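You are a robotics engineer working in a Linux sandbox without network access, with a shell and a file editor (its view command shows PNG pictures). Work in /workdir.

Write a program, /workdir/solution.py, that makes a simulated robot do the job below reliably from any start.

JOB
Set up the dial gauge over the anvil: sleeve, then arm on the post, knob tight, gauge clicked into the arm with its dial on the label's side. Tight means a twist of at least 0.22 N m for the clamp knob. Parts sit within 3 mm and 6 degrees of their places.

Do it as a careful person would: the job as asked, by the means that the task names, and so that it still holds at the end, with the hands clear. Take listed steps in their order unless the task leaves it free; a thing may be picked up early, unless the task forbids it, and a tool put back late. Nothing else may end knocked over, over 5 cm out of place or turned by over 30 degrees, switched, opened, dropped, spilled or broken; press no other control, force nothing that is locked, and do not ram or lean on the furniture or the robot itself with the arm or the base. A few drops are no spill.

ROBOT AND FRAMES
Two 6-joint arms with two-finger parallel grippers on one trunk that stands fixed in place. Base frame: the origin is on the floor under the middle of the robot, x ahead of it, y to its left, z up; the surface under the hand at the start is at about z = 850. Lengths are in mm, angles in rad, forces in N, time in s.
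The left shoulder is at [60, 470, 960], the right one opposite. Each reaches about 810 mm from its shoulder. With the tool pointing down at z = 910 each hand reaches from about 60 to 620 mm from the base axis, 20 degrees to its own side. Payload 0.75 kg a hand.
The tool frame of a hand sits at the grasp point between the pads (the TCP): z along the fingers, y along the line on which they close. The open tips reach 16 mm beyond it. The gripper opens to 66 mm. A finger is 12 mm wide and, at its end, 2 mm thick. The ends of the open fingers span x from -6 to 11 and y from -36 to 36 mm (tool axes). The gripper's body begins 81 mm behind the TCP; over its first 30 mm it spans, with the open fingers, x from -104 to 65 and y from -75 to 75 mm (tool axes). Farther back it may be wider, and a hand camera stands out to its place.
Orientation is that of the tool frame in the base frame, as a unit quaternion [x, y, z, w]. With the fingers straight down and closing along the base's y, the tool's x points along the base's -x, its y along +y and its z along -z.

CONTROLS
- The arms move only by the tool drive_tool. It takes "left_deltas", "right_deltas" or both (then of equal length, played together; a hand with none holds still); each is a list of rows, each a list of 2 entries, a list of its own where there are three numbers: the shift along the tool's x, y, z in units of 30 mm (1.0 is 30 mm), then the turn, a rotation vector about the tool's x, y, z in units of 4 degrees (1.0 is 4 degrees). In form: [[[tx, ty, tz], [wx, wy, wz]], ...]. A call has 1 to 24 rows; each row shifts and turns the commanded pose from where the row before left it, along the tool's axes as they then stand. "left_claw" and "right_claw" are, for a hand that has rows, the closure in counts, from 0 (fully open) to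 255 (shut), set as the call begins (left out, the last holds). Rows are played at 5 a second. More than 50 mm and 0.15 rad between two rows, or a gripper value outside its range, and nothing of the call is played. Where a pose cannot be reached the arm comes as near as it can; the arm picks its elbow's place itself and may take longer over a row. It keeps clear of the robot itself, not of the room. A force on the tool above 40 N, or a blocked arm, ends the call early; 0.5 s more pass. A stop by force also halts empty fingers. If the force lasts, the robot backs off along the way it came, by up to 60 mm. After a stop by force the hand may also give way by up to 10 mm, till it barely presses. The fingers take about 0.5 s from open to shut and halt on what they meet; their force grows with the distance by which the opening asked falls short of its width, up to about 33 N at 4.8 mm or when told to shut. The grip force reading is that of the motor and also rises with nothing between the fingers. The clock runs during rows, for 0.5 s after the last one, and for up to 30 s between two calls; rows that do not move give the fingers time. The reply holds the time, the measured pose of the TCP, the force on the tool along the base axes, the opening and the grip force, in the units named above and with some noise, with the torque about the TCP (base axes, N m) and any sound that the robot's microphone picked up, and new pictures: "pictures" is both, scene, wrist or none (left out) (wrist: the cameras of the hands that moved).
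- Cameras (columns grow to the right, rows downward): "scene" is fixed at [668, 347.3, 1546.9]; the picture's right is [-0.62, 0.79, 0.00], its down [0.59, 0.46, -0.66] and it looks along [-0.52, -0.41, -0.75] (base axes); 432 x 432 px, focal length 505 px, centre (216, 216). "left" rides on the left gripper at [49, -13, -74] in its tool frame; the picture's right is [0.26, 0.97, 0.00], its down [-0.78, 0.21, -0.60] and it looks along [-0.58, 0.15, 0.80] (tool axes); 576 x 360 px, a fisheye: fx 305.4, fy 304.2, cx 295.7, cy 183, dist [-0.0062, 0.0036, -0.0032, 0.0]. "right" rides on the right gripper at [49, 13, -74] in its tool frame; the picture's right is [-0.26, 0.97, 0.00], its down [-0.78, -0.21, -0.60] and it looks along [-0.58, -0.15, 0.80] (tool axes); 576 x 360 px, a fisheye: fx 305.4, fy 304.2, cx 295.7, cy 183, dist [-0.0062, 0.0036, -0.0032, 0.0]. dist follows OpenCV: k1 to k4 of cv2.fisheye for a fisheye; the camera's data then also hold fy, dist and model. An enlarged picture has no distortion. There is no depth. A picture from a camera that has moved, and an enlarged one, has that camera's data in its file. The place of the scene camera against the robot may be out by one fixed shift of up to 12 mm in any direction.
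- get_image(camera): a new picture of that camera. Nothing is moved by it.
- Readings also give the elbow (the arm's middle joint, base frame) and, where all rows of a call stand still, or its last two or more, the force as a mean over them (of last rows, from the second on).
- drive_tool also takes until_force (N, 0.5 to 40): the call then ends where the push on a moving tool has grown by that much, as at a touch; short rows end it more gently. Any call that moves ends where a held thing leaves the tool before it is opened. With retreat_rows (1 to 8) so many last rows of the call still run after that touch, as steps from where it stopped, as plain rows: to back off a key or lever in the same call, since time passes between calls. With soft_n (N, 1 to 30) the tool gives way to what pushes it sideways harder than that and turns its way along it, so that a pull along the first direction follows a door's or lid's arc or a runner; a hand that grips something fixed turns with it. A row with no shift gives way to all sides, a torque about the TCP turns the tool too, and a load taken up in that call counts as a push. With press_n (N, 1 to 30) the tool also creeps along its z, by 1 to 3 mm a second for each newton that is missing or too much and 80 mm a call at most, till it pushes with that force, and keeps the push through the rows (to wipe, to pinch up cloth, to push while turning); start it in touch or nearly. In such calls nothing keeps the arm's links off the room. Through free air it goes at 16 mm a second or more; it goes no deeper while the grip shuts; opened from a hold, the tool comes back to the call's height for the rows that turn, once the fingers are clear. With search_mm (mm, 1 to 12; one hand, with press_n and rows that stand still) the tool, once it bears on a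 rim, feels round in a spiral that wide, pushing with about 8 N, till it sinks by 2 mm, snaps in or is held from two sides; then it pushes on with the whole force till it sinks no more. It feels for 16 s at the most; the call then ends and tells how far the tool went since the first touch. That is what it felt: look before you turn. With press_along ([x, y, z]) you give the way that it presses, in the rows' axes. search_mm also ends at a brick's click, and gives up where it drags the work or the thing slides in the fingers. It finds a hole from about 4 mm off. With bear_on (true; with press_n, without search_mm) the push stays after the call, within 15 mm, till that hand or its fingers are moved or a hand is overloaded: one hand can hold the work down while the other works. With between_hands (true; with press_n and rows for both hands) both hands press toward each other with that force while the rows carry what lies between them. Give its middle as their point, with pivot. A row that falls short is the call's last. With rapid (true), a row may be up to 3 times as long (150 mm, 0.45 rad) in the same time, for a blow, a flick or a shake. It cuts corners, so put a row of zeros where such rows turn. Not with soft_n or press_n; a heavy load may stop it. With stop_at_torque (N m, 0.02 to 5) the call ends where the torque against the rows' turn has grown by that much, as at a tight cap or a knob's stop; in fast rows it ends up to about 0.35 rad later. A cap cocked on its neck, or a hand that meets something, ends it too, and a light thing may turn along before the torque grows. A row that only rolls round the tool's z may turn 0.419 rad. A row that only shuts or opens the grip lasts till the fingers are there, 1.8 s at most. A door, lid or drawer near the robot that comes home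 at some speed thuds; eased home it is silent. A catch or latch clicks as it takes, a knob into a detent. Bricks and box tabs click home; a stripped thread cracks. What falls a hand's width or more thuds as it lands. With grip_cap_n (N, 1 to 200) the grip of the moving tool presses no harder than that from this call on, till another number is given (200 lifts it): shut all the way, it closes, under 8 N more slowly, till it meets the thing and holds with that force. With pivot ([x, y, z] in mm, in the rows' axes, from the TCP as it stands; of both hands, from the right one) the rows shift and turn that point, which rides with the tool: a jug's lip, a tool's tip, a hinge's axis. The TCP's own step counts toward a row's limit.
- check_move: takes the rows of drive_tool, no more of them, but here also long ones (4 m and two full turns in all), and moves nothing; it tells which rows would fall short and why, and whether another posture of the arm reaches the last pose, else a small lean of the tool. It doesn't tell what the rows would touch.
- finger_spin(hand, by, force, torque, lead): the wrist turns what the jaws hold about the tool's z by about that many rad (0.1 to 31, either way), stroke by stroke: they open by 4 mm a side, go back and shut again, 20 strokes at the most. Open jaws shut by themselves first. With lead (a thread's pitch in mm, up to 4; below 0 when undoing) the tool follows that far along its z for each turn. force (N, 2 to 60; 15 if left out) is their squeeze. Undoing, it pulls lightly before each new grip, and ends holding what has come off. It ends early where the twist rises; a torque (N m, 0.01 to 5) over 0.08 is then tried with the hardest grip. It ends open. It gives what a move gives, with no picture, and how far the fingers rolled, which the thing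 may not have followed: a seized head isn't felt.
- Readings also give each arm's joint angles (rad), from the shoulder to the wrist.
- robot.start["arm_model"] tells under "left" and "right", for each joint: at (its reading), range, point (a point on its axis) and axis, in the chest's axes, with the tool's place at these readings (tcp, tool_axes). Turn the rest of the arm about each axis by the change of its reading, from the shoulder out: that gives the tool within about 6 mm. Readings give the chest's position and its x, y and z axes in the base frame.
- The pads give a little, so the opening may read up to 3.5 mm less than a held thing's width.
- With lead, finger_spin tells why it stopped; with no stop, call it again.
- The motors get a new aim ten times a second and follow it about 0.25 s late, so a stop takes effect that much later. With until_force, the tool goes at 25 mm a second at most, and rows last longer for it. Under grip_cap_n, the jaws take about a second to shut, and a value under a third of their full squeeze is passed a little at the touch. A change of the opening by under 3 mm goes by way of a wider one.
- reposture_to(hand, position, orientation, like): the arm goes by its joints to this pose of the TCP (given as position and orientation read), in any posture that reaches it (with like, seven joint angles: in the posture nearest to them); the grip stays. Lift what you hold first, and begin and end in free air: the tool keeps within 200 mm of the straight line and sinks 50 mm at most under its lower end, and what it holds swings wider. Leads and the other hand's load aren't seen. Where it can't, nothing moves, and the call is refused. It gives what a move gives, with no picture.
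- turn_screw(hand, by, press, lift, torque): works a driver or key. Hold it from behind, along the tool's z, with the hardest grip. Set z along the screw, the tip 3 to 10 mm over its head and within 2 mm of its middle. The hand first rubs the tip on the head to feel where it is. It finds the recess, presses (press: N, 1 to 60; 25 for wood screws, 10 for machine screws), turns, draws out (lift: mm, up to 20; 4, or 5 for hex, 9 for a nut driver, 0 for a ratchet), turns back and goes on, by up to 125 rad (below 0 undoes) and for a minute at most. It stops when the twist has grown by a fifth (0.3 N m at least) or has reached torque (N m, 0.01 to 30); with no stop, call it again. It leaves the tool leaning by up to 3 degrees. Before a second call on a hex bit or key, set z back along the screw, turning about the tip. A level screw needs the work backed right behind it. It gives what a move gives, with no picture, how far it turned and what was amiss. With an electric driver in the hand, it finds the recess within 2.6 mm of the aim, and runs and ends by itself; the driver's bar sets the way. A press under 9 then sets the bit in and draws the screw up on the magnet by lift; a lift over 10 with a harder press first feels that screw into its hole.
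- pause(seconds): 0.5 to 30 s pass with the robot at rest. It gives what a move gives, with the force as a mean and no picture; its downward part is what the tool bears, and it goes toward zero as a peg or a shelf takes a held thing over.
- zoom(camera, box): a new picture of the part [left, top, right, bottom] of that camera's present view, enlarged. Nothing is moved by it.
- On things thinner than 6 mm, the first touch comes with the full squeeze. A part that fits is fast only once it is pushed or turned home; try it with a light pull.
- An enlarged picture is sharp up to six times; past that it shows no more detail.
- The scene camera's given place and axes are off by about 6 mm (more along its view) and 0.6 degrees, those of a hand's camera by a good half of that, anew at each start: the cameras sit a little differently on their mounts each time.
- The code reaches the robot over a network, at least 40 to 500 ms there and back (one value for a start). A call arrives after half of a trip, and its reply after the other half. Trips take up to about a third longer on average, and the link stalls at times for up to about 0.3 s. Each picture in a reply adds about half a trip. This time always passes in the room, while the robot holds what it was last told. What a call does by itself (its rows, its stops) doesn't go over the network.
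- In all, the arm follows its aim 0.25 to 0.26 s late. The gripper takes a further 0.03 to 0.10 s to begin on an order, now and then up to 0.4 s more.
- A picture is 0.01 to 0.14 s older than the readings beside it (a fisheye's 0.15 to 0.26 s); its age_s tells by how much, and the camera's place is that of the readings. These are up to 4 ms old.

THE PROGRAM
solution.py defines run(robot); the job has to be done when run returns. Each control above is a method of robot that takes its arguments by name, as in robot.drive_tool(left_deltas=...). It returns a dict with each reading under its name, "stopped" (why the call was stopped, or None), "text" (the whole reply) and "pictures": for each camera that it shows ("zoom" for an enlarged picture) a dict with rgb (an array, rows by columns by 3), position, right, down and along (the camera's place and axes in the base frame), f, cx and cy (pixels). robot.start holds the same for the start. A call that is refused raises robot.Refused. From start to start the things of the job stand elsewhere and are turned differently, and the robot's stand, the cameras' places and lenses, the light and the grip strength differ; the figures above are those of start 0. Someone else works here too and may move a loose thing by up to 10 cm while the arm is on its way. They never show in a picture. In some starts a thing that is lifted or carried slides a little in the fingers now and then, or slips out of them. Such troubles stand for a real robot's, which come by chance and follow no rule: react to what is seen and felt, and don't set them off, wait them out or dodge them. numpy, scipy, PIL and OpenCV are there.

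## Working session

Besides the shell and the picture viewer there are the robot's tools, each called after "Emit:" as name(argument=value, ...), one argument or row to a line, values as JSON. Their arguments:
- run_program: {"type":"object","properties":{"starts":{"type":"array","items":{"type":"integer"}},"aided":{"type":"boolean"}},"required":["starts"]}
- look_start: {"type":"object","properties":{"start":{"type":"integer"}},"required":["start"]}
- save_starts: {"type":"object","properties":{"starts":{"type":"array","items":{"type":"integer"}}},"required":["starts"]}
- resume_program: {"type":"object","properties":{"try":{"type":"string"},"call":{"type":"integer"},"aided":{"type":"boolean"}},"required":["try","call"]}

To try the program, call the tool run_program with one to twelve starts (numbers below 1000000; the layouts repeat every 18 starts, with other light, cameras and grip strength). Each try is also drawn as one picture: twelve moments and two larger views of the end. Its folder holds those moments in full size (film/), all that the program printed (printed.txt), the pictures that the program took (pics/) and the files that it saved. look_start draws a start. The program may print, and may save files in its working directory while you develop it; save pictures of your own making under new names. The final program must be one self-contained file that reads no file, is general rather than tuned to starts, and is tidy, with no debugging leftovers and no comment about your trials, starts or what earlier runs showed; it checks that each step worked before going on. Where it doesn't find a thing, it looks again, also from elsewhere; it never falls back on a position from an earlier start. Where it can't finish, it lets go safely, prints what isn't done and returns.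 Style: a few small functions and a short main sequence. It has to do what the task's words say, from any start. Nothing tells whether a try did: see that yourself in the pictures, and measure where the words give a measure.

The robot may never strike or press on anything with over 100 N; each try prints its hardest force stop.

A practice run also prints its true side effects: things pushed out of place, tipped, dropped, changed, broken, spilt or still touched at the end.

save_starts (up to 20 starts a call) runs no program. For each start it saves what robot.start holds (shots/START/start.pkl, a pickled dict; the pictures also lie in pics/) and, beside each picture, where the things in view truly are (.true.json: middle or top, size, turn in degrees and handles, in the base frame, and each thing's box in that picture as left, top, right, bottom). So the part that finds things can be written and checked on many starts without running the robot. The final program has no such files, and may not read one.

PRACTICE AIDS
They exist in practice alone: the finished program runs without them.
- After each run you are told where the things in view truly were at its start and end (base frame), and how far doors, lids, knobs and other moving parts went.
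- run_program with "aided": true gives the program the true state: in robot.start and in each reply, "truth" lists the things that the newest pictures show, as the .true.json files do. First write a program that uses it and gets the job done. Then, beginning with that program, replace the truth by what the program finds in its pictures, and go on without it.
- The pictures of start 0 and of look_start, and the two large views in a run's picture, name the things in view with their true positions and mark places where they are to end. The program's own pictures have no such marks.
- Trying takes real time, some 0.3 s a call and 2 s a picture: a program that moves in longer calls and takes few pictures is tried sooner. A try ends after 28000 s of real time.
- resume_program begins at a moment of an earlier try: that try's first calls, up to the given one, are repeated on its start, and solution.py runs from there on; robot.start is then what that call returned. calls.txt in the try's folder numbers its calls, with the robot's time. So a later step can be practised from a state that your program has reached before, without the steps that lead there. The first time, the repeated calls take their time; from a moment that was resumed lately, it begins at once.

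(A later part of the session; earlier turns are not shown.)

```bash
cd /workdir; for s in 72 73 75 77 80 82 84 86 87 88 89; do echo == $s; grep -E "open [0-9.]+ at" runs/037_start$s/out.txt | sed -E 's/tool z//; s/cpu.*//' | cut -c1-150; done; cat dev/plan5.py
```

```text
== 72
[13]   sleeve left -5 open 50 at [422.7 211.5 850.0]  [ 0.0 -0.0 -1.0] -> stand [402.1  53.8 890.0] [-0.0 -0.0 -1.0] 
[24]   sleeve left -5 open 50 at [362.2 247.5 850.0]  [ 0.0 -0.0 -1.0] -> stand [402.1  53.8 890.0] [-0.0 -0.0 -1.0] 
[58]   arm right -37 open 38 at [261.5 -45.9 850.0]  [-0.0  0.0 -1.0] -> None [285.0  80.0 850.0] [-0.0 -0.0 -1.0] 
[87]   arm left -17 open 48 at [285.0  80.0 850.0]  [-0.0 -0.0 -1.0] -> stand [402.1  53.8 925.0] [ 0.0 -0.0 -1.0] 
[128]   knob left -2 open 49 at [409.1 137.9 850.0]  [-0.1 -0.1 -1.0] -> stand [402.1  53.8 951.0] [ 0.1  0.1 -1.0] 
[362]   gauge right -62 open 66.0 at [313.1 -32.5 861.0]  [ 0.4  0.3 -0.9] -> rest [ 390.6 -120.4  934.3] [ 0.8 -0.3 -0.5] 
[398]   gauge right -23 open 66.0 at [ 387.1 -122.4  933.7]  [-0.7  0.5 -0.5] -> stand [404.2 -15.0 975.0] [ 0.9 -0.0 -0.5] 
== 73
[10]   sleeve left -17 open 50 at [421.6 126.2 850.0]  [ 0.0  0.0 -1.0] -> None [285.0 -40.0 850.0] [ 0.0  0.0 -1.0] 
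[34]   sleeve right -5 open 50 at [285.0 -40.0 850.0]  [ 0.0  0.0 -1.0] -> stand [456.3 -98.4 890.0] [-0.0 -0.0 -1.0] 
[85]   arm right -17 open 48 at [ 310.8 -118.3  850.0]  [ 0.0  0.0 -1.0] -> stand [456.3 -98.4 925.0] [ 0.0 -0.0 -1.0] 
[121]   knob right -2 open 49 at [ 287.2 -173.9  850.0]  [ 0.2  0.0 -1.0] -> stand [456.3 -98.4 951.0] [ 0.1  0.1 -1.0] 
[460]   gauge left -23 open 66.0 at [470.1 -27.0 860.0]  [ 0.3 -0.4 -0.9] -> None [310.0   0.0 860.0] [-0.5 -0.1 -0.9] 
[486]   gauge right -4 open 66.0 at [310.0  -0.0 860.0]  [ 0.1  0.2 -1.0] -> stand [ 457.8 -168.4  975.0] [ 1.0  0.0 -0.2] 
== 75
[26]   sleeve left -10 open 50 at [303.5 126.5 850.0]  [-0.3 -0.0 -1.0] -> stand [404.2   5.7 890.0] [-0.0 -0.3 -1.0] 
[71]   arm right -26 open 48 at [318.1  -7.2 850.0]  [ 0.2  0.2 -1.0] -> stand [404.2   5.7 925.0] [ 0.0  0.3 -1.0] 
[111]   knob right -5 open 49 at [ 260.9 -165.3  850.0]  [-0.2  0.3 -1.0] -> stand [404.2   5.7 951.0] [ 0.3  0.2 -1.0] 
[121]   knob right -7 open 49 at [ 328.7 -115.8  850.0]  [-0.0  0.2 -1.0] -> stand [404.2   5.7 951.0] [ 0.0  0.2 -1.0] 
[507]   gauge right -31 open 66.0 at [ 351.4 -165.3  860.0]  [ 0.3  0.2 -0.9] -> stand [421.9 -53.5 975.0] [ 0.9  0.4 -0.3] 
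== 77
[32]   sleeve left -8 open 50 at [357.9 153.1 850.0]  [-0.0 -0.0 -1.0] -> stand [402.6  55.5 890.0] [ 0.0 -0.0 -1.0] 
[70]   arm left -17 open 48 at [289.0  64.3 850.0]  [ 0.0 -0.0 -1.0] -> stand [402.6  55.5 925.0] [ 0.0 -0.0 -1.0] 
[101]   knob left -1 open 49 at [414.7 163.6 850.0]  [ 0.0  0.0 -1.0] -> stand [402.6  55.5 951.0] [ 0.0  0.0 -1.0] 
[419]   gauge right -5 open 66.0 at [ 222.1 -102.0  860.0]  [ 0.2  0.0 -1.0] -> stand [416.8 -11.6 975.0] [ 1.0  0.2 -0.2] 
== 80
[33]   sleeve right -11 open 50 at [313.4  18.6 850.0]  [ 0.4 -0.2 -0.9] -> stand [455.0   4.3 890.0] [ 0.0  0.4 -0.9] 
[67]   arm left -26 open 48 at [363.5  77.4 850.0]  [ 0.4  0.1 -0.9] -> stand [455.0   4.3 925.0] [-0.0 -0.4 -0.9] 
[116]   knob right -17 open 49 at [ 339.7 -133.2  850.0]  [ 0.4 -0.1 -0.9] -> stand [455.0   4.3 951.0] [ 0.4  0.2 -0.9] 
[539]   gauge right -12 open 66.0 at [ 502.9 -185.7  860.0]  [-0.2 -0.0 -1.0] -> stand [458.5 -67.2 975.0] [ 1.0  0.1 -0.2] 
== 82
[18]   sleeve left -15 open 50 at [326.3 145.5 850.0]  [ 0.4  0.2 -0.9] -> stand [455.7   2.7 890.0] [ 0.0 -0.4 -0.9] 
[34]   sleeve left -17 open 50 at [280.8 192.9 867.0]  [-0.4  0.4 -0.8] -> None [285.0 -40.0 853.5] [ 0.7 -0.0 -0.7] 
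[61]   sleeve left -10 open 50 at [296.0 -36.7 850.0]  [-0.3 -0.1 -1.0] -> stand [455.7   2.7 890.0] [ 0.0 -0.3 -1.0] 
[100]   arm left -38 open 48 at [344.7 -14.2 850.0]  [-0.0  0.0 -1.0] -> None [285.0   0.0 850.0] [-0.0 -0.0 -1.0] 
[123]   arm right -39 open 48 at [356.0 -24.2 850.0]  [-0.0  0.0 -1.0] -> None [285.0  40.0 850.0] [ 0.0  0.0 -1.0] 
[136]   arm right -40 open 48 at [357.0 -23.9 850.0]  [ 0.1 -0.1 -1.0] -> None [285.0 -40.0 850.0] [-0.2  0.1 -1.0] 
[158]   arm left -26 open 48 at [285.0 -40.0 850.0]  [ 0.4 -0.2 -0.9] -> stand [455.7   2.7 925.0] [ 0.0 -0.4 -0.9] 
[183]   arm right -39 open 48 at [271.8 -29.2 850.0]  [-0.4  0.2 -0.9] -> stand [455.7   2.7 925.0] [-0.0  0.4 -0.9] 
[216]   knob right -6 open 49 at [ 311.9 -122.7  850.0]  [ 0.3  0.3 -0.9] -> stand [455.7   2.7 951.0] [ 0.4  0.2 -0.9] 
[624]   gauge left -19 open 66.0 at [454.0  84.8 860.0]  [ 0.3 -0.4 -0.9] -> None [285.0 -40.0 860.0] [-0.4 -0.2 -0.9] 
[647]   gauge right -4 open 66.0 at [285.0 -40.0 860.0]  [ 0.2  0.1 -1.0] -> stand [462.5 -67.6 975.0] [ 1.0  0.1 -0.2] 
== 84
[10]   sleeve left -10 open 50 at [282.0  17.2 850.0]  [-0.2 -0.2 -1.0] -> stand [407.7   4.4 890.0] [-0.0 -0.3 -1.0] 
[49]   arm left -26 open 48 at [399.7 133.6 850.0]  [ 0.2 -0.3 -1.0] -> stand [407.7   4.4 925.0] [-0.0 -0.3 -1.0] 
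[87]   knob right -4 open 49 at [ 284.6 -149.5  850.0]  [ 0.3  0.2 -1.0] -> stand [407.7   4.4 951.0] [ 0.3  0.1 -1.0] 
[522]   gauge right -46 open 66.0 at [ 451.8 -160.3  860.0]  [-0.3 -0.2 -0.9] -> None [260.0  40.0 860.0] [ 0.3  0.1 -0.9] 
[546]   gauge left -4 open 66.0 at [260.0  40.0 860.0]  [ 0.1  0.2 -1.0] -> stand [409.4 -61.5 975.0] [ 1.0  0.1 -0.2] 
== 86
[18]   sleeve right -10 open 50 at [ 283.3 -145.4  850.0]  [ 0.2 -0.3 -1.0] -> stand [406.2   0.4 890.0] [ 0.3  0.0 -1.0] 
[56]   arm left -45 open 38 at [308.5 -48.0 850.0]  [-0.0 -0.0 -1.0] -> None [260.0   0.0 850.0] [ 0.0  0.0 -1.0] 
[81]   arm left -22 open 48 at [260.0   0.0 850.0]  [ 0.1  0.2 -1.0] -> stand [406.2   0.4 925.0] [ 0.0 -0.2 -1.0] 
[118]   knob left -4 open 49 at [353.7 108.9 850.0]  [ 0.3  0.1 -1.0] -> stand [406.2   0.4 951.0] [-0.1 -0.3 -1.0] 
[172]   knob left -4 open 49 at [260.0   0.0 850.0]  [ 0.3  0.0 -1.0] -> stand [406.2   0.4 951.0] [-0.1 -0.3 -1.0] 
[637]   gauge right -64 open 66.0 at [ 499.7 -123.9  861.0]  [ 0.1  0.6 -0.8] -> rest [ 354.4 -177.3  934.3] [-0.7  0.5 -0.5] 
[683]   gauge right -10 open 66.0 at [ 354.9 -178.0  934.5]  [ 0.9 -0.2 -0.3] -> stand [412.1 -65.2 975.0] [ 0.9  0.1 -0.3] 
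== 87
[18]   sleeve left -6 open 50 at [367.7  68.3 850.0]  [-0.0  0.0 -1.0] -> stand [451.6 158.7 890.0] [ 0.0  0.0 -1.0] 
[53]   arm left -17 open 48 at [362.5 304.0 850.0]  [-0.0 -0.0 -1.0] -> stand [451.6 158.7 925.0] [ 0.0 -0.0 -1.0] 
[89]   knob left -2 open 49 at [456.1 234.6 850.0]  [-0.1 -0.1 -1.0] -> stand [451.6 158.7 951.0] [ 0.2  0.1 -1.0] 
[326]   gauge left -7 open 66.0 at [329.0 -43.3 860.0]  [ 0.1 -0.1 -1.0] -> stand [454.2  86.8 975.0] [ 1.0  0.0 -0.2] 
== 88
[93]   sleeve right -8 open 50 at [ 303.3 -162.7  850.0]  [ 0.1 -0.1 -1.0] -> stand [404.3 -48.3 890.0] [ 0.2  0.0 -1.0] 
[143]   arm left -29 open 48 at [347.9 140.7 850.0]  [-0.0  0.4 -0.9] -> stand [404.3 -48.3 925.0] [ 0.0 -0.4 -0.9] 
[184]   knob right -2 open 49 at [245.3 -79.9 850.0]  [ 0.1  0.1 -1.0] -> stand [404.3 -48.3 951.0] [ 0.1  0.1 -1.0] 
[498]   gauge right -24 open 66.0 at [ 418.4 -232.0  934.8]  [ 0.8  0.4 -0.3] -> None [ 260.0 -160.0  860.0] [ 0.3 -0.2 -0.9] 
[522]   gauge right -4 open 66.0 at [ 260.0 -160.0  860.0]  [ 0.1 -0.2 -1.0] -> stand [ 403.6 -120.8  975.0] [ 1.0  0.0 -0.2] 
== 89
[32]   sleeve left -17 open 50 at [482.5  65.5 850.0]  [ 0.6 -0.1 -0.8] -> stand [456.0 -47.7 890.0] [ 0.1 -0.5 -0.8] 
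[73]   arm left -35 open 48 at [343.5  93.3 850.0]  [ 0.6  0.0 -0.8] -> stand [456.0 -47.7 925.0] [ 0.0 -0.6 -0.8] 
[141]   arm left -38 open 48 at [260.0 120.0 850.0]  [ 0.0  0.0 -1.0] -> None [285.0  80.0 850.0] [-0.0 -0.0 -1.0] 
[152]   arm left -36 open 48 at [258.7 109.6 850.0]  [ 0.6  0.0 -0.8] -> stand [459.1 -43.2 925.0] [ 0.0 -0.6 -0.8] 
[217]   knob right -4 open 49 at [317.3 -35.5 850.0]  [ 0.2  0.2 -1.0] -> stand [459.1 -43.2 951.0] [ 0.3  0.2 -1.0] 
[611]   gauge right -4 open 66.0 at [ 310.4 -216.9  860.0]  [-0.2 -0.0 -1.0] -> stand [ 469.8 -111.7  975.0] [ 1.0  0.1 -0.2] 
"""planner over layouts: python3 dev/plan5.py 'starts'"""
from plan3 import *
def one(n):
    cell=make(n); chart(cell,n); out=[]
    if n==14: cell.gauge.pose=cell.gauge.pose@shift(z=-43)@turn(Y,np.pi)
    for t in cell.things[2:]:
        s=t.name+':'; t0=time.time()
        for leg in range(5):
            try: m=next_move(cell,t)
            except Trouble: s+=' NONE'; break
            goal=m.base.pose@m.place if m.base else m.place
            tool=m.thing.pose@inv(m.grip); obs=np.vstack([cell.obstacles(m.thing),cell.clutter()]); room=clearances(tool,m.grasp.opening,obs).min()
            s+=f" {m.thing.name if m.thing is not t else ''}{m.hand.side[0]}{m.merit:.0f}(room {min(room,99):.0f}/{min(clearances(tool,m.grasp.width,obs).min(),99):.0f} {np.degrees(np.arccos(-tool[2,2])):.0f}/{np.degrees(np.arccos(-(goal@inv(m.grip))[2,2])):.0f})>"+(m.base.name if m.base else f'{goal[0,3]:.0f},{goal[1,3]:.0f}')
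            if m.base is cell.stand: break
            m.thing.pose=goal
        cell.mount(t,t.seat); out.append(s.replace('>stand','')+f' {time.time()-t0:.0f}s')
    return f'{n} '+' | '.join(out)
if __name__=='__main__':
    import multiprocessing as mp
    with mp.Pool(2) as p:
        for r in p.imap(one,eval(sys.argv[1])): print(r,flush=True)
```

```bash
cd /workdir; for s in 72 82 86 89; do echo == $s; grep -n -B9 -m4 "TROUBLE" runs/037_start$s/out.txt | grep -v -E "TROUBLE fit_part|^--" | grep -E "see|TROUBLE|miss|scan|open" | cut -c1-130; done; grep -n -B5 "TROUBLE tighten" runs/037_start8[26]/out.txt | cut -c1-170
```

```text
== 72
26-[13]   sleeve left -5 open 50 at [422.7 211.5 850.0] tool z [ 0.0 -0.0 -1.0] -> stand [402.1  53.8 890.0] [-0.0 -0.0 -1.0] cpu 
32-[18]   see l stand out of view
33-[18]   see l sleeve 0.03 254 [ 15.2 -17.5   9.4   0.1   0.0   0.0] REJECTED
34:[18] TROUBLE pick the sleeve is not where it was
278-[161]   see l stand 0.89 539 [ 0.1  1.2 -0.1  0.2 -0.0  0.2] 
279-[161]   see l knob 0.34 128 [ 1.5  1.1 -2.9 -0.3  0.4 -0.1] REJECTED
280:[161] TROUBLE inspect the knob is not seen on the stand
== 82
39-[21]   see l sleeve 0.83 219 [-0.8 -0.3 -7.7  0.1 -0.6  0.0] 
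43-[25]   see l sleeve 0.85 247 [ 0.9  0.5  2.3 -0.4 -0.4  0.0] 
48:[29] TROUBLE pick the sleeve slipped out of the left hand
173-[108]   see l arm 0.74 310 [ 0.3  1.0 -0.1 -0.1  0.2  0.3] 
179-[114]   see l arm 0.72 278 [-0.4  0.2  0.3 -0.2 -0.0 -0.5] 
182:[115] TROUBLE put_down the arm slipped out of the left hand
== 86
244-[159]   see l knob 0.67 137 [ 0.0 -0.0  0.0  0.1  0.1  0.2] 
245-[159]   see l stand 0.84 400 [ 0.7 -2.1  4.0 -0.2 -0.4  0.1] 
246-[159]   miss 1.9 up -2.1 ang 0.4
248-[161]   see l knob 0.73 137 [ 0.0 -0.1 -0.1 -0.1  0.2 -0.4] 
249-[161]   see l stand 0.81 470 [-0.6  2.0 -3.4  0.1  0.4 -0.1] 
250-[161]   miss 3.1 up 4.0 ang 0.6
251:[161] TROUBLE line_up the knob cannot be lined up
252:[161] TROUBLE insert the knob cannot be lined up
631-[503]   see l stand 0.39 542 [ 0.7  1.1  0.2 -0.0 -0.0 -2.8] REJECTED
632:[503] TROUBLE tighten the stand is not seen under the hand
== 89
200-[123]   see l arm 0.53 146 [ 0.0 -0.4  0.3 -0.4 -0.1  0.1] 
201-[123]   see l arm 0.46 139 [-0.0  3.5 -3.3 -3.7 -0.5 -0.9] 
202-[123]   see l arm 0.42 138 [-0.1 -0.9  3.0 -2.6 -0.4 -0.8] 
203-[123]   see l arm 0.39 131 [ 0.0  0.2 -1.1 -2.9 -0.3  0.0] REJECTED
204-[123]   see l arm 0.62 54 [0.2 0.4 4.8 0.6 0.5 0.5] 
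205-[123]   see l arm 0.33 130 [ 0.0  1.3  0.1 -0.9 -0.6 -0.4] REJECTED
206-[123]   see l arm 0.35 57 [-10.5   0.8   8.5   0.2   0.2   0.1] REJECTED
207-[123]   see l stand out of view
208-[123]   see l stand out of view
209:[123] TROUBLE line_up the stand is not where it was
210:[123] TROUBLE insert the stand is not where it was
244-[141]   arm left -38 open 48 at [260.0 120.0 850.0] tool z [ 0.0  0.0 -1.0] -> None [285.0  80.0 850.0] [-0.0 -0.0 -1.0] cpu 1
248-[144]   see l stand out of view
249-[144]   see l arm 0.75 508 [  4.0  11.5 -15.2  -1.0   0.1  -0.3] 
250-[144]   see l arm 0.78 507 [-0.5  1.8 -1.1 -1.1 -0.6 -0.2] 
251:[144] TROUBLE pick there is no room for that grasp of the arm
runs/037_start82/out.txt-738-[543]    drive l 1  [457.4   4.5 966.9] err [5.9 0.2 9.6] F [ 11.0 -15.5   0.4] tq 0.58 w 31.1  
runs/037_start82/out.txt-739-[544]    drive l 1  [456.0   2.7 967.4] err [ 4.5 -1.7 10.1] F [ 11.6 -14.9   0.1] tq 0.34 w 31.3  
runs/037_start82/out.txt-740-[545]    drive l 4  [453.8   5.1 965.7] err [2.3 0.7 8.4] F [ 6.8 -8.0 -0.6] tq 0.05 w 49.1  
runs/037_start82/out.txt-741-[546]    drive l 4  [452.3   2.3 970.3] err [ 1.0 -1.0  4.0] F [-6.7 12.7 -2.4] tq -0.09 w 49.1  
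runs/037_start82/out.txt-742-[547]   see l stand 0.30 502 [ 2.1  0.4  0.2  0.0  0.0 -1.2] REJECTED
runs/037_start82/out.txt:743:[547] TROUBLE tighten the stand is not seen under the hand
--
runs/037_start86/out.txt-627-[499]    drive l 1  [405.4   5.0 966.1] err [ 0.6 -1.0  8.3] F [-7.8  7.8  4.3] tq 0.46 w 32.5  
runs/037_start86/out.txt-628-[500]    drive l 1  [405.5   4.7 966.0] err [ 0.6 -1.3  8.2] F [-5.9  6.6  3.6] tq 0.46 w 32.3  
runs/037_start86/out.txt-629-[501]    drive l 4  [405.0   5.2 965.9] err [ 0.1 -0.8  8.1] F [-3.5  4.3 -1.8] tq 0.02 w 49.4  
runs/037_start86/out.txt-630-[502]    drive l 12  [403.9   5.4 965.7] err [-0.1  0.7 -1.1] F [-6.1 12.0 -2.4] tq -0.07 w 49.4  
runs/037_start86/out.txt-631-[503]   see l stand 0.39 542 [ 0.7  1.1  0.2 -0.0 -0.0 -2.8] REJECTED
runs/037_start86/out.txt:632:[503] TROUBLE tighten the stand is not seen under the hand
```

```bash
cd /workdir; cat build.sh; wc -l src/* dev/main.py; cat solution.py; cat dev/devrun.py
```

```text
cd /workdir; cat $(ls src/*.py | LC_ALL=C sort) > dev/main.py
    24 src/a_head.py
    89 src/b_kin.py
   277 src/c_vis.py
   138 src/d_things.py
   197 src/e_hand.py
   140 src/f_look.py
   194 src/f_m_find.py
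   157 src/g_plan.py
   240 src/h_steps.py
   147 src/i_knob.py
    82 src/j_run.py
  1685 dev/main.py
  3370 total
import sys; sys.path.insert(0,'/workdir/dev')
import devrun, main
def run(robot):
    main.run(devrun.hook(robot,2700))
"""dev hooks: logging, overlays, checkpoints"""
import os,time,pickle,numpy as np,cv2,traceback
import main as M
from main import *
from rig0 import Log
import models0
np.set_printoptions(precision=1,suppress=True,linewidth=200,floatmode='fixed')
OUT=None; ROBOT=None; VERBOSE=[True]; TRUTH={}; CELL_=[None]
key={'gauge stand':'stand','gauge rest':'rest','height sleeve':'sleeve','gauge arm':'arm','clamp knob':'knob','dial gauge':'gauge'}
def say(*a):
    print(f'[{ROBOT.n}]',*a,file=OUT,flush=True)
def six(t): return step_of(t)*[1,1,1,57.3,57.3,57.3]
def extra(R):
    return ' | '.join(l for l in R['text'].split('\n') if not l.startswith(('left','right','t:','chest','truth','stopped')))[:300]
def overlay(view,shape,p,others,ok):
    e=Edges(view,shape,p,others,most=3000)
    if not hasattr(view,'ov'): view.ov=view.rgb[...,::-1].copy()
    if len(e.points):
        for q,sg in zip(e.placed(p)[1],e.signed): cv2.circle(view.ov,tuple((q*16).astype(int)),12,((0,255,0) if sg else (255,0,255)) if ok else (0,0,255),-1,cv2.LINE_AA,4)
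    cv2.imwrite(f'ov/{view.n:03d}.jpg',view.ov); return len(e.points)
def truth_of(name):
    t=TRUTH.get(name); return '' if t is None else f"true {t['centre']} yaw {t['yaw']} tilt {t['tilt']}"
def hook(robot,limit=2400):
    global OUT,ROBOT
    T0=time.time()
    OUT=open('out.txt','w'); ROBOT=Log(robot); os.makedirs('ov',exist_ok=True)
    last={}; fit0=M.fit; loc=M.locate
    def fit(view,shape,guess,spread,others=(),*a,**k):
        p,s=fit0(view,shape,guess,spread,others,*a,**k); last['r']=(p,s,others); return p,s
    def locate(view,shape,guess,spread,others,*a,**k):
        p,s=loc(view,shape,guess,spread,others,*a,**k); last['r']=(p,s,others); return p,s
    M.fit=fit; M.locate=locate
    sight=Cell.sight
    def sight2(self,hand,view,thing,*a):
        last.clear(); before=thing.pose; r=sight(self,hand,view,thing,*a)
        if last:
            p,s,others=last['r']; n=overlay(view,thing.shape,p,others,r[0]>FITS)
            w=view.pose@p; c=hand.pose[:3,3]; d=np.r_[apply(w@inv(before),c)-c,six(w@inv(before))[3:]]
            say('  see',hand.side[0],thing.name,f'{s:.2f}',n,d,'' if r[0]>FITS else 'REJECTED')
        else: say('  see',hand.side[0],thing.name,'out of view')
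        return r
    Cell.sight=sight2
    pic=Hand.picture
    def pic2(self):
        v=pic(self); v.n=ROBOT.n; cv2.imwrite(f'ov/{v.n:03d}.jpg',v.rgb[...,::-1]); return v
    Hand.picture=pic2
    drive=Hand.drive
    def drive2(self,rows,opening=None,**o):
        if time.time()-T0>limit or os.path.exists('/workdir/STOP'): raise SystemExit('dev watchdog')
        try: return drive(self,rows,opening,**o)
        finally:
            R=self.reply; s=self.side; r=R['stopped']; o.pop('press_along',0)
            for t in R.get('truth') or []:
                if t['name'] in key: TRUTH[key[t['name']]]=t
            say('   drive',s[0],len(rows),o or '',self.pose[:3,3],'err',self.read[:3,3]-forward(s,self.aim)[:3,3],'F',np.array(R[s+'_contact_force']),f'tq {self.torque():.2f} w',self.width,r or '',extra(R))
    Hand.drive=drive2
    scan0=M.scan; search0=M.search; sc={}
    def search(*a):
        r=search0(*a); sc['s']=r[0]; return r
    M.search=search
    def scan(cell,hand,view,thing):
        t0=time.time(); p=scan0(cell,hand,view,thing)
        say('  scan',hand.side[0],thing.name,f"{sc['s']:.2f}",'-' if p is None else f'{p[:3,3]} {six(p)[3:]}','hint',thing.hint,f'{time.time()-t0:.0f}s')
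        if p is not None: overlay(view,thing.shape,inv(view.pose)@p,cell.hiders(hand,view,thing),True)
        return p
    M.scan=scan
    def traced(name):
        f=getattr(M,name)
        def g(*a,**k):
            say(name.upper(),*[getattr(x,'name',getattr(x,'side','')) for x in a if isinstance(x,(Thing,Hand))])
            if name in('fit_part','tighten','check_clamp'): save(a[0],name+(getattr(a[1],'name','') if len(a)>1 else ''))
            try: r=f(*a,**k)
            except Trouble as t: say('TROUBLE',name,t); raise
            if name=='next_move':
                m=r; say(' ',m.thing.name,m.hand.side,f'{m.merit:.0f} open {m.grasp.opening} at',m.thing.pose[:3,3],'tool z',(m.thing.pose@inv(m.grip))[:3,2],'->',m.base.name if m.base else None,(gl:=m.base.pose@m.place if m.base else m.place)[:3,3],(gl@inv(m.grip))[:3,2],f'cpu {time.process_time():.0f}')
            if name=='longest_stroke': say(' ',r[0].side,'lean',np.degrees(np.arccos(-r[1][2,2])).round(),np.degrees(r[2][[0,-1]]))
            return r
        setattr(M,name,g)
    sg0=M.scan_for_gauge
    def sg(*a):
        r=sg0(*a); sc['s']=r[0]; return r
    M.scan_for_gauge=sg
    ss0=M.scan_for_solid
    def ss(*a):
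        r=ss0(*a); sc['s']=r[0]; return r
    M.scan_for_solid=ss
    for n in 'find_stand next_move pick put_down insert line_up release inspect set_aside fit_part tighten longest_stroke pull_tight check_clamp back_off'.split(): traced(n)
    swing0=M.swing
    def swing(cell,hand,view):
        r=swing0(cell,hand,view); say(f'  swing {np.degrees(r):.1f}',truth_of('arm'),truth_of('stand'),truth_of('gauge')); return r
    M.swing=swing; traced('square_arm'); traced('centre_gauge')
    seated0=M.seated
    def seated(cell,part):
        r=seated0(cell,part); o=six(inv(cell.stand.pose@part.seat)@part.pose)
        if np.linalg.norm(o[:3])<40: say('  seated',r,o,truth_of(part.name))
        return r
    M.seated=seated
    miss0=M.miss
    def miss(p,g):
        r=miss0(p,g); say(f'  miss {r[0]:.1f} up {r[1]:.1f} ang {np.degrees(r[2]):.1f}'); return r
    M.miss=miss
    return ROBOT
def all_truth(start):
    import json,glob
    d={}
    for f in glob.glob(f'/workdir/shots/{start%18}/pics/*.true.json'):
        j=json.load(open(f)); j=j if isinstance(j,list) else j.get('things',j.get('truth'))
        for t in j: d[t['name']]=t
    return list(d.values())
def save(cell,name):
    d={'n':ROBOT.n,'things':{t.name:{k:v for k,v in vars(t).items() if k in('pose','hint','seat')} for t in cell.things},'turns_left':cell.turns_left,'mounted':{t.name:p for t,p in cell.mounted.items()},'chart':(cell.palest,cell.latest),
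       'hands':[{k:(v.name if k=='held' and v else v) for k,v in vars(h).items() if k not in('robot','reply')} for h in cell.hands]}
    if not os.path.exists(f'ck_{name}.pkl'): pickle.dump(d,open(f'ck_{name}.pkl','wb')); say('checkpoint',name)
def restore(robot,run,name):
    import glob
    folder=glob.glob(f'/workdir/runs/{run}*')[0]; d=pickle.load(open(f'{folder}/ck_{name}.pkl','rb'))
    class R: start=pickle.load(open(f'/workdir/shots/0/start.pkl','rb'))
    cell=Cell(R); by={t.name:t for t in cell.things}
    if ROBOT: ROBOT.n=d['n']
    cell.palest,cell.latest=d['chart']; cell.turns_left=d['turns_left']
    for n,v in d['things'].items(): vars(by[n]).update(v)
    for n,p in d['mounted'].items(): cell.mount(by[n],p)
    for h,v in zip(cell.hands,d['hands']): vars(h).update(v); h.held=by.get(v['held']); h.robot=robot
    return cell
def force_drop(table):
    """dev only: let go of a part in mid-air once, to practise the recovery. table: start -> (name, axis, degrees, rise)"""
    start=int(os.getcwd().split('start')[-1])
    if start not in table: return
    name,axis,deg,rise=table[start]; pick0=M.pick; done=[]
    def pick(cell,move):
        pick0(cell,move); h=move.hand
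        if move.thing.name!=name or done: return
        done.append(1); say('FORCED DROP',name)
        opts=[shift(z=rise)@h.pose@turn(axis,np.radians(s*deg*k)) for k in(1,.7,.4,0) for s in(1,-1)]
        goal=next(g for g in opts if joint_margin(h.joints(g))>.05)
        h.line(shift(z=rise)@h.pose); h.line(goal); held=h.held; h.held=None
        h.jaws(66); h.jaws(0); h.held=held; h.jaws(0,1)
    M.pick=pick
```

```bash
cd /workdir; cat src/g_plan* src/h_steps*
```

```text
# ---------------------------------------------------------------- choosing a hand, a grasp and a way

HOVER = 55.0
# A hand and a grasp, the thing's pose in the tool's frame, what it is put into (None for the bench), and its pose on that.
Move = namedtuple("Move", "merit thing hand grasp grip base place")
NO_MOVE = Move(-np.inf, *[None] * 6)


def clearances(tool, opening, points):
    """The least distance from each piece of the hand at a pose to some points."""
    points = apply(inv(tool), points)
    points = points[(np.abs(points - (-20, 0, -60)) < (105, 95, 100)).all(1)]
    return np.array([lump.distance(points) for lump in gripper(opening)])


def merit(hand, tool, opening, obstacles, rise, width=None):
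    """How well a hand can come down to a pose from so far above it, and close to a width; -inf if it can't."""
    lows = [(lump.corners @ tool[2, :3]).min() + tool[2, 3] - BENCH for lump in gripper(opening)]
    if min(lows[:2]) < 0.5 or min(lows[2:]) < 10:
        return -np.inf
    margin = min(joint_margin(hand.joints(shift(z=z) @ tool)) for z in (0, rise))
    if margin < 0.04:
        return -np.inf
    room = min(clearances(shift(z=z) @ tool, opening, obstacles).min() for z in (0, rise / 3, rise * 2 / 3, rise))
    if width and room >= 0.5:
        # One closing finger may brush another thing, but the two must not pinch it.
        fingers = clearances(tool, width, obstacles)[:4].reshape(2, 2).min(0)
        room = min(room, fingers.min() + 5, fingers.max())
    return -np.inf if room < 0.5 else 12 * np.log(min(room, 12) / 12) + 40 * min(margin - 0.25, 0)


def grasp_merit(hand, tool, grasp, obstacles, rise=HOVER):
    return merit(hand, tool, grasp.opening, obstacles, rise, grasp.width) + grasp.worth / 2


def outlook(hand, tool, points, hiders):
    """The share of some points that the camera of a hand at a pose sees past some shapes in the tool's frame."""
    points = apply(inv(tool @ hand.mount), points)
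    rays = points / np.maximum(points[:, 2:], 1)
    clear = first_hits([(shape, inv(hand.mount) @ at) for shape, at in hiders], rays)[0] > points[:, 2] - 4
    return np.mean(clear & (np.abs(rays[:, :2]) < 0.6).all(1))


def holds(thing, pose, ways, obstacles, rise=HOVER):
    """Those of some ways (hand, number of the grasp) that can hold a thing at a pose: the merit and the pose's best twin."""
    found, twins = {}, thing.twins if abs(pose[2, 2]) > 0.999 else thing.twins[:1]
    for hand, k in ways:
        grasp = thing.grasps[k]
        best = best_of((grasp_merit(hand, pose @ twin @ grasp.tool, grasp, obstacles, rise), pose @ twin) for twin in twins)
        if best[0] > -np.inf:
            found[hand, k] = best[0] - 12 * sum(apart(best[1] @ grasp.tool, tool, 50) < 25 for tool in thing.failed), best[1]
    return found


def best_ways(table):
    """The best few ways for each hand."""
    ranked = sorted(table, key=lambda way: -table[way][0])
    return [way for side in ("left", "right") for way in [w for w in ranked if w[0].side == side][:24]]


def link(thing, start, here, there, base):
    """The best move from a pose to another with a way that holds the thing at both."""
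    moves = [NO_MOVE]
    for hand, k in (way for way in here if way in there):
        (a, picked), (b, placed) = here[hand, k], there[hand, k]
        twin = inv(picked) @ start
        place = (inv(base.pose) @ placed if base else placed) @ twin
        moves.append(Move(a + b, thing, hand, thing.grasps[k], inv(thing.grasps[k].tool) @ twin, base, place))
    return max(moves, key=lambda move: move.merit)


def stations(cell, thing, lyings):
    """Poses at which a thing can be left, each with what it is put into: the free bench before the arms, and the rest."""
    room, others = cell.room(), cKDTree(cell.obstacles(thing)[:, :2])
    for x, y, lying in product(range(260, 400, 25), range(-160, 161, 40), lyings):
        for spin in spins(1 if len(thing.twins) > 1 and abs(lying[2, 2]) > 0.999 else 12):
            spot = shift(x, y, BENCH) @ spin
            points = apply(spot, np.vstack([thing.cloud, apply(lying, thing.cloud)]))[:, :2]
            cells = np.rint((points - GRID[0, 0, :2]) / CELL).astype(int)
            if room[cells[:, 0], cells[:, 1]].min() > 10 and others.query(points)[0].min() > 22:
                yield spot @ lying, None
    if thing is cell.gauge and cell.rest.pose is not None:
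        yield from ((cell.rest.pose @ IN_REST @ spin, cell.rest) for spin in spins(24))


def in_sight(table, part, base):
    """The ways to put a part into another thing, marked down where they hide that or the plunger from the camera."""
    target, plunger = apply(base.pose, base.cloud[::8]), part.cloud[part.cloud[:, 2] < -40]
    for (hand, k), (score, pose) in table.items():
        grasp = part.grasps[k]
        hiders = [(part.shape, inv(grasp.tool)), (Shape(*gripper(grasp.width)[:4]), np.eye(4))]
        score += 60 * min(outlook(hand, shift(z=part.mouth + 4) @ pose @ grasp.tool, target, hiders) - 0.35, 0)
        if len(plunger):
            score += 50 * min(outlook(hand, grasp.tool, plunger, hiders) - 0.6, 0)
        table[hand, k] = score, pose
    return table


def seatings(cell, part):
    """The ways to put a part on its seat."""
    ways = [(hand, k) for hand in cell.hands for k, grasp in enumerate(part.grasps) if grasp.fits]
    return in_sight(holds(part, cell.stand.pose @ part.seat, ways, cell.obstacles(part), part.mouth + 20), part, cell.stand)


def tippings(cell, part, ways, obstacles):
    """The ways to tip a fallen part toward its feet, each at its best place."""
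    table = {}
    for pose, _ in stations(cell, part, part.lie(part.pose).tipped):
        for way, found in holds(part, pose, ways, obstacles).items():
            table[way] = best_of([table.get(way, found), found])
    return table


def plan(cell, part, clutter, direct=True):
    """The best move of a part toward its seat, or toward its feet: straight there, or first to where it can be taken anew."""
    obstacles, ways = np.vstack([cell.obstacles(part), clutter]), list(product(cell.hands, range(len(part.grasps))))
    here, lie = holds(part, part.pose, ways, obstacles), part.lie(part.pose)
    goal, there = (None, tippings(cell, part, ways, obstacles)) if lie.tipped else (cell.stand, seatings(cell, part))
    best = link(part, part.pose, here, there, goal) if direct else NO_MOVE
    if best.merit > (-50 if lie.tipped else -22) or not here:
        return best
    for pose, base in stations(cell, part, [other.pose for other in part.lies if other is lie or part is cell.gauge]):
        leaving = holds(part, pose, best_ways(here), obstacles)
        first = link(part, part.pose, here, in_sight(leaving, part, base) if base else leaving, base)
        if first.merit > best.merit + 12:
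            second = link(part, pose, holds(part, pose, best_ways(there), obstacles), there, goal)
            onward = max(second.merit, -200 - np.linalg.norm(pose[:2, 3] - (300, -60)) / 5) - (20 if base else 12)
            best = max(best, first._replace(merit=first.merit + onward), key=lambda move: move.merit)
    return best


def next_move(cell, part):
    """A move of the part, or if it is hemmed in, a move that takes a neighbour out of the way."""
    neighbours = [t for t in cell.neighbours(part) if t.grasps]
    for clutter in (cell.clutter(), np.empty((0, 3))):
        for thing in [part] + neighbours:
            move = plan(cell, thing, clutter, thing is part)
            if move.hand:
                return move
    part.lose()
    raise Trouble(f"neither hand can take the {part.name}")


def vantage(cell, hand, thing, tool):
    """A pose back from the given one, and turned like it, from which the hand's camera sees most of a thing."""
    lumps = np.vstack([lump.corners for lump in gripper(OPEN)] + ([apply(hand.grip, hand.held.cloud)] if hand.held else []))
    hiders = [(hand.fingers()[0], np.eye(4))] + ([(hand.held.shape, hand.grip)] if hand.held else [])
    points, low = apply(thing.pose, thing.cloud[::8]), cell.obstacles(hand.held)[:, 2].max() + 14

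    def worth(pose):
        if joint_margin(hand.joints(pose)) < 0.03 or apply(pose, lumps)[:, 2].min() < low:
            return -1.0
        return outlook(hand, pose, points, hiders) - np.linalg.norm((pose - tool)[:3, 3]) / 600
    steps = (-60, -30, 0, 30, 60)
    return max((shift(x, y, z) @ tool for x in steps for y in steps for z in (20, 50, 80, 110)), key=worth)


# ---------------------------------------------------------------- handling

SQUARE = np.radians(1.2)


def park(cell, hand):
    home = frame(at=(230, 380 * hand.sign, 1080)) @ turn(Y, np.pi)
    if np.linalg.norm(hand.pose[:3, 3] - home[:3, 3]) > 40:
        hand.travel(home, cell.level())


def go(cell, hand, goal, opening=None):
    """Take a hand to a pose, with the other one out of its way."""
    for other in cell.hands:
        if other is not hand:
            park(cell, other)
    hand.travel(goal, cell.level(), opening)


def miss(pose, goal):
    """How far a pose is to the side of a goal and above it, and by what angle it is turned from it."""
    return np.linalg.norm((pose - goal)[:2, 3]), (pose - goal)[2, 3], np.linalg.norm(step_of(inv(goal) @ pose)[3:])


def face(cell, hand, base, *accuracy):
    """Look, and correct the hand's pose by a thing that has to be in view."""
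    view = cell.look(hand)
    if not (cell.bearings(hand, view, base, *accuracy) or cell.bearings(hand, view, base, *FAR)):
        base.lose()
        raise Trouble(f"the {base.name} is not where it was")
    return view


def check_spindle(cell, hand, view):
    """See from close by that the spindle of a lying gauge points the way it seemed to."""
    gauge = cell.gauge
    turned = with_spindle(view, gauge.pose, cell.hiders(hand, view, gauge))
    if turned is not None and apart(turned, gauge.pose, 1) > 0.3:
        gauge.put(turned)
        raise Trouble("the gauge is turned another way")


def size_up(cell, move):
    """Look at the thing that is to be picked, and at what is near it. The result is the tool's pose for the grasp."""
    hand, thing = move.hand, move.thing
    view = cell.look(hand)
    cell.bearings(hand, view, cell.stand)
    if not (cell.track(hand, view, thing) and cell.bearings(hand, view, thing)):
        thing.lose()
        raise Trouble(f"the {thing.name} is not where it was")
    for other in cell.others(thing):
        if other is not cell.stand and np.linalg.norm((other.pose - thing.pose)[:2, 3]) < 130:
            cell.track(hand, view, other)
    if thing is cell.gauge and abs(thing.pose[2, 0]) > 0.8:
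        check_spindle(cell, hand, view)
    tool = thing.pose @ inv(move.grip)
    if grasp_merit(hand, tool, move.grasp, cell.obstacles(thing)) == -np.inf:
        raise Trouble(f"there is no room for that grasp of the {thing.name}")
    return tool


def come_down(cell, hand, thing, tool):
    """Come down to a pose, with a last look at a thing on the way, and shut the fingers."""
    hand.settle(shift(z=26) @ tool, 1.5, 3)
    face(cell, hand, thing, (3, 2, 1, 2))
    hand.settle(shift(z=26) @ tool, 1.2, 3)
    hand.glide(tool)
    hand.jaws(0)


def pick(cell, move):
    """Take a thing up. Till it is seen in the hand, the grasp counts as one that has failed."""
    hand, thing = move.hand, move.thing
    go(cell, hand, shift(z=HOVER) @ thing.pose @ inv(move.grip), move.grasp.opening)
    tool = size_up(cell, move)
    thing.failed.append(tool)
    come_down(cell, hand, thing, tool)
    if not -5 < hand.width - move.grasp.width < 3:
        raise Trouble(f"the fingers missed the {thing.name}")
    hand.held, hand.grasp, hand.grip = thing, move.grasp, inv(hand.pose) @ thing.pose
    hand.glide(shift(z=HOVER) @ tool)
    if cell.find_held(hand, hand.picture()) < FAINT:
        set_down(hand, tool, 10, 0)
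        thing.lose()
        raise Trouble(f"the {thing.name} did not come up with the hand")
    thing.failed.pop()


def release(hand, back=0.0):
    """Let go and rise, after drawing back along the fingers by so much."""
    hand.ease()
    hand.held, clear = None, hand.pose @ shift(z=-back)
    hand.jaws(hand.grasp.opening)
    if back:
        hand.line(clear, 4)
    hand.glide(shift(z=HOVER) @ clear)


def set_down(hand, tool, gap, back):
    """Go down toward a pose, feel for the bench over the last gap, and let go."""
    hand.glide(shift(z=gap) @ tool)
    hand.press(3, gap + 4)
    release(hand, back)


def put_down(cell, hand, goal):
    """Set the held thing on the bench. One that is set down tipped, or unseen, has to be found anew."""
    thing = hand.held
    go(cell, hand, shift(z=HOVER) @ goal @ inv(hand.grip))
    view = hand.picture()
    seen = cell.find_held(hand, view) >= FAINT
    cell.bearings(hand, view, cell.stand)
    set_down(hand, goal @ inv(hand.grip), 6 if seen else 30, 0 if thing.put(goal) else 24)
    if not (thing.put(goal) and seen):
        thing.lose()


def line_up(cell, hand, base, goal):
    """Bring the held thing to a pose over another, by sight."""
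    for _ in range(5):
        if hand.settle(goal @ inv(hand.grip)) > 4.5:
            raise Trouble(f"something is in the way of the {hand.held.name}")
        face(cell, hand, base, *NEAR)
        aside, _, angle = miss(hand.held.pose, goal)
        if aside < 0.9 and angle < 0.025:
            return
    if aside > 2.5 or angle > 0.06:
        raise Trouble(f"the {hand.held.name} cannot be lined up")


def swing(cell, hand, view):
    """By what angle a view shows the arm turned within its play on the post. The gauge's seat goes with that."""
    stand, arm = cell.stand, cell.arm
    cell.mount(arm, None)
    arm.pose = stand.pose @ ARM_SEAT
    cell.bearings(hand, view, stand, (3, 3, 2, 3), 0)
    score, pose = cell.sight(hand, view, arm, doubt(arm.pose, 2, 2, 0.5, 4), 0.05)
    angle = yaw_of(inv(stand.pose @ ARM_SEAT) @ pose) if score > FITS else 0.0
    cell.mount(arm, ARM_SEAT @ turn(Z, angle))
    cell.gauge.seat = cell.mounted[arm] @ IN_ARM
    return angle


def centre_gauge(cell, hand):
    """If the gauge has turned the arm on going in, ease it back over the middle of the anvil, too gently to tip the stand."""
    for _ in range(4):
        angle = swing(cell, hand, face(cell, hand, cell.stand))
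        if abs(angle) < SQUARE:
            return
        hand.press(8, nudge=frame(at=-2.5 * np.sign(angle) * cell.stand.pose[:3, 0]))


def insert(cell, hand, base, goal):
    """Lower the held thing into its place on another. Where it bears on a rim, the hand feels for the way in."""
    thing = hand.held
    over, clicks = shift(z=thing.mouth + 20) @ goal, thing is cell.gauge and base is cell.stand
    go(cell, hand, vantage(cell, hand, base, over @ inv(hand.grip)))
    face(cell, hand, base)
    hand.settle(over @ inv(hand.grip), 2, 2)
    face(cell, hand, base, (3, 3, 1, 1))
    for _ in range(4):
        line_up(cell, hand, base, shift(z=thing.mouth + 5) @ goal)
        hand.clicked = False
        hand.press(4, thing.mouth + 5)
        for _ in range(2):
            if miss(thing.pose, goal)[1] > 2.8 and not hand.clicked:
                hand.press(8, search_mm=3)
        for force in (12, 18, 25):
            if clicks and not hand.clicked and miss(thing.pose, goal)[1] < 10:
                hand.press(force)
        face(cell, hand, base, *NEAR)
        if clicks and hand.clicked:
            centre_gauge(cell, hand)
        if hand.clicked if clicks else miss(thing.pose, goal)[1] < 2.8:
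            return release(hand)
        hand.ease()
        hand.glide(over @ inv(hand.grip))
        face(cell, hand, base)
    raise Trouble(f"the {thing.name} does not go in")


def inspect(cell, hand, part):
    """See where a part stands now that it is free."""
    if part is cell.gauge:
        part.pose = cell.stand.pose @ part.seat
    go(cell, hand, vantage(cell, hand, part, hand.pose))
    if not cell.track(hand, face(cell, hand, cell.stand), part, (2, 3, 3, 3)):
        part.lose()
        raise Trouble(f"the {part.name} is not seen on the stand")


def seated(cell, part):
    off = step_of(inv(cell.stand.pose @ part.seat) @ part.pose)
    upright, turned = part.pose[2, 2] > np.cos(0.12), len(part.twins) == 1 and abs(off[5]) > 0.1
    fast = part is not cell.gauge or any(hand.clicked for hand in cell.hands)
    return np.linalg.norm(off[:3]) < 4 and upright and fast and not turned


def deliver(cell, hand, base, place):
    if base is None:
        put_down(cell, hand, place)
    else:
        insert(cell, hand, base, base.pose @ place)


def set_aside(cell, hand):
    """Leave the held thing wherever the hand has most room for that."""
    obstacles = np.vstack([cell.obstacles(hand.held), cell.clutter()])

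    def worth(station):
        tool = station[0] @ inv(hand.grip)
        handy = merit(hand, shift(z=3) @ tool, hand.grasp.opening, obstacles, HOVER) - (20 if station[1] else 0)
        return handy - (60 if hand.held.lie(station[0]).tipped else 0), joint_margin(hand.joints(tool)) > 0.05, -tool[2, 2]

    goal, base = max(stations(cell, hand.held, [lie.pose for lie in hand.held.lies]), key=worth, default=(None, None))
    if goal is None:
        raise Impasse(f"there is no room to put down the {hand.held.name}")
    deliver(cell, hand, base, inv(base.pose) @ goal if base else goal)


def fit_part(cell, part):
    """Bring a part to its seat, in as many moves as that takes."""
    for _ in range(9):
        find(cell, part)
        if part.pose is None:
            raise Impasse(f"the {part.name} was not found")
        if seated(cell, part):
            return
        move = next_move(cell, part)
        leaners = [t for t in cell.neighbours(move.thing) if 0.09 < np.arccos(np.abs(t.pose[2, :3]).max().round(6))]
        pick(cell, move)
        deliver(cell, move.hand, move.base, move.place)
        for thing in leaners:
            thing.lose()
        if move.base is cell.stand:
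            inspect(cell, move.hand, part)
        survey(cell)
    raise Impasse(f"the {part.name} does not get to its seat")
```

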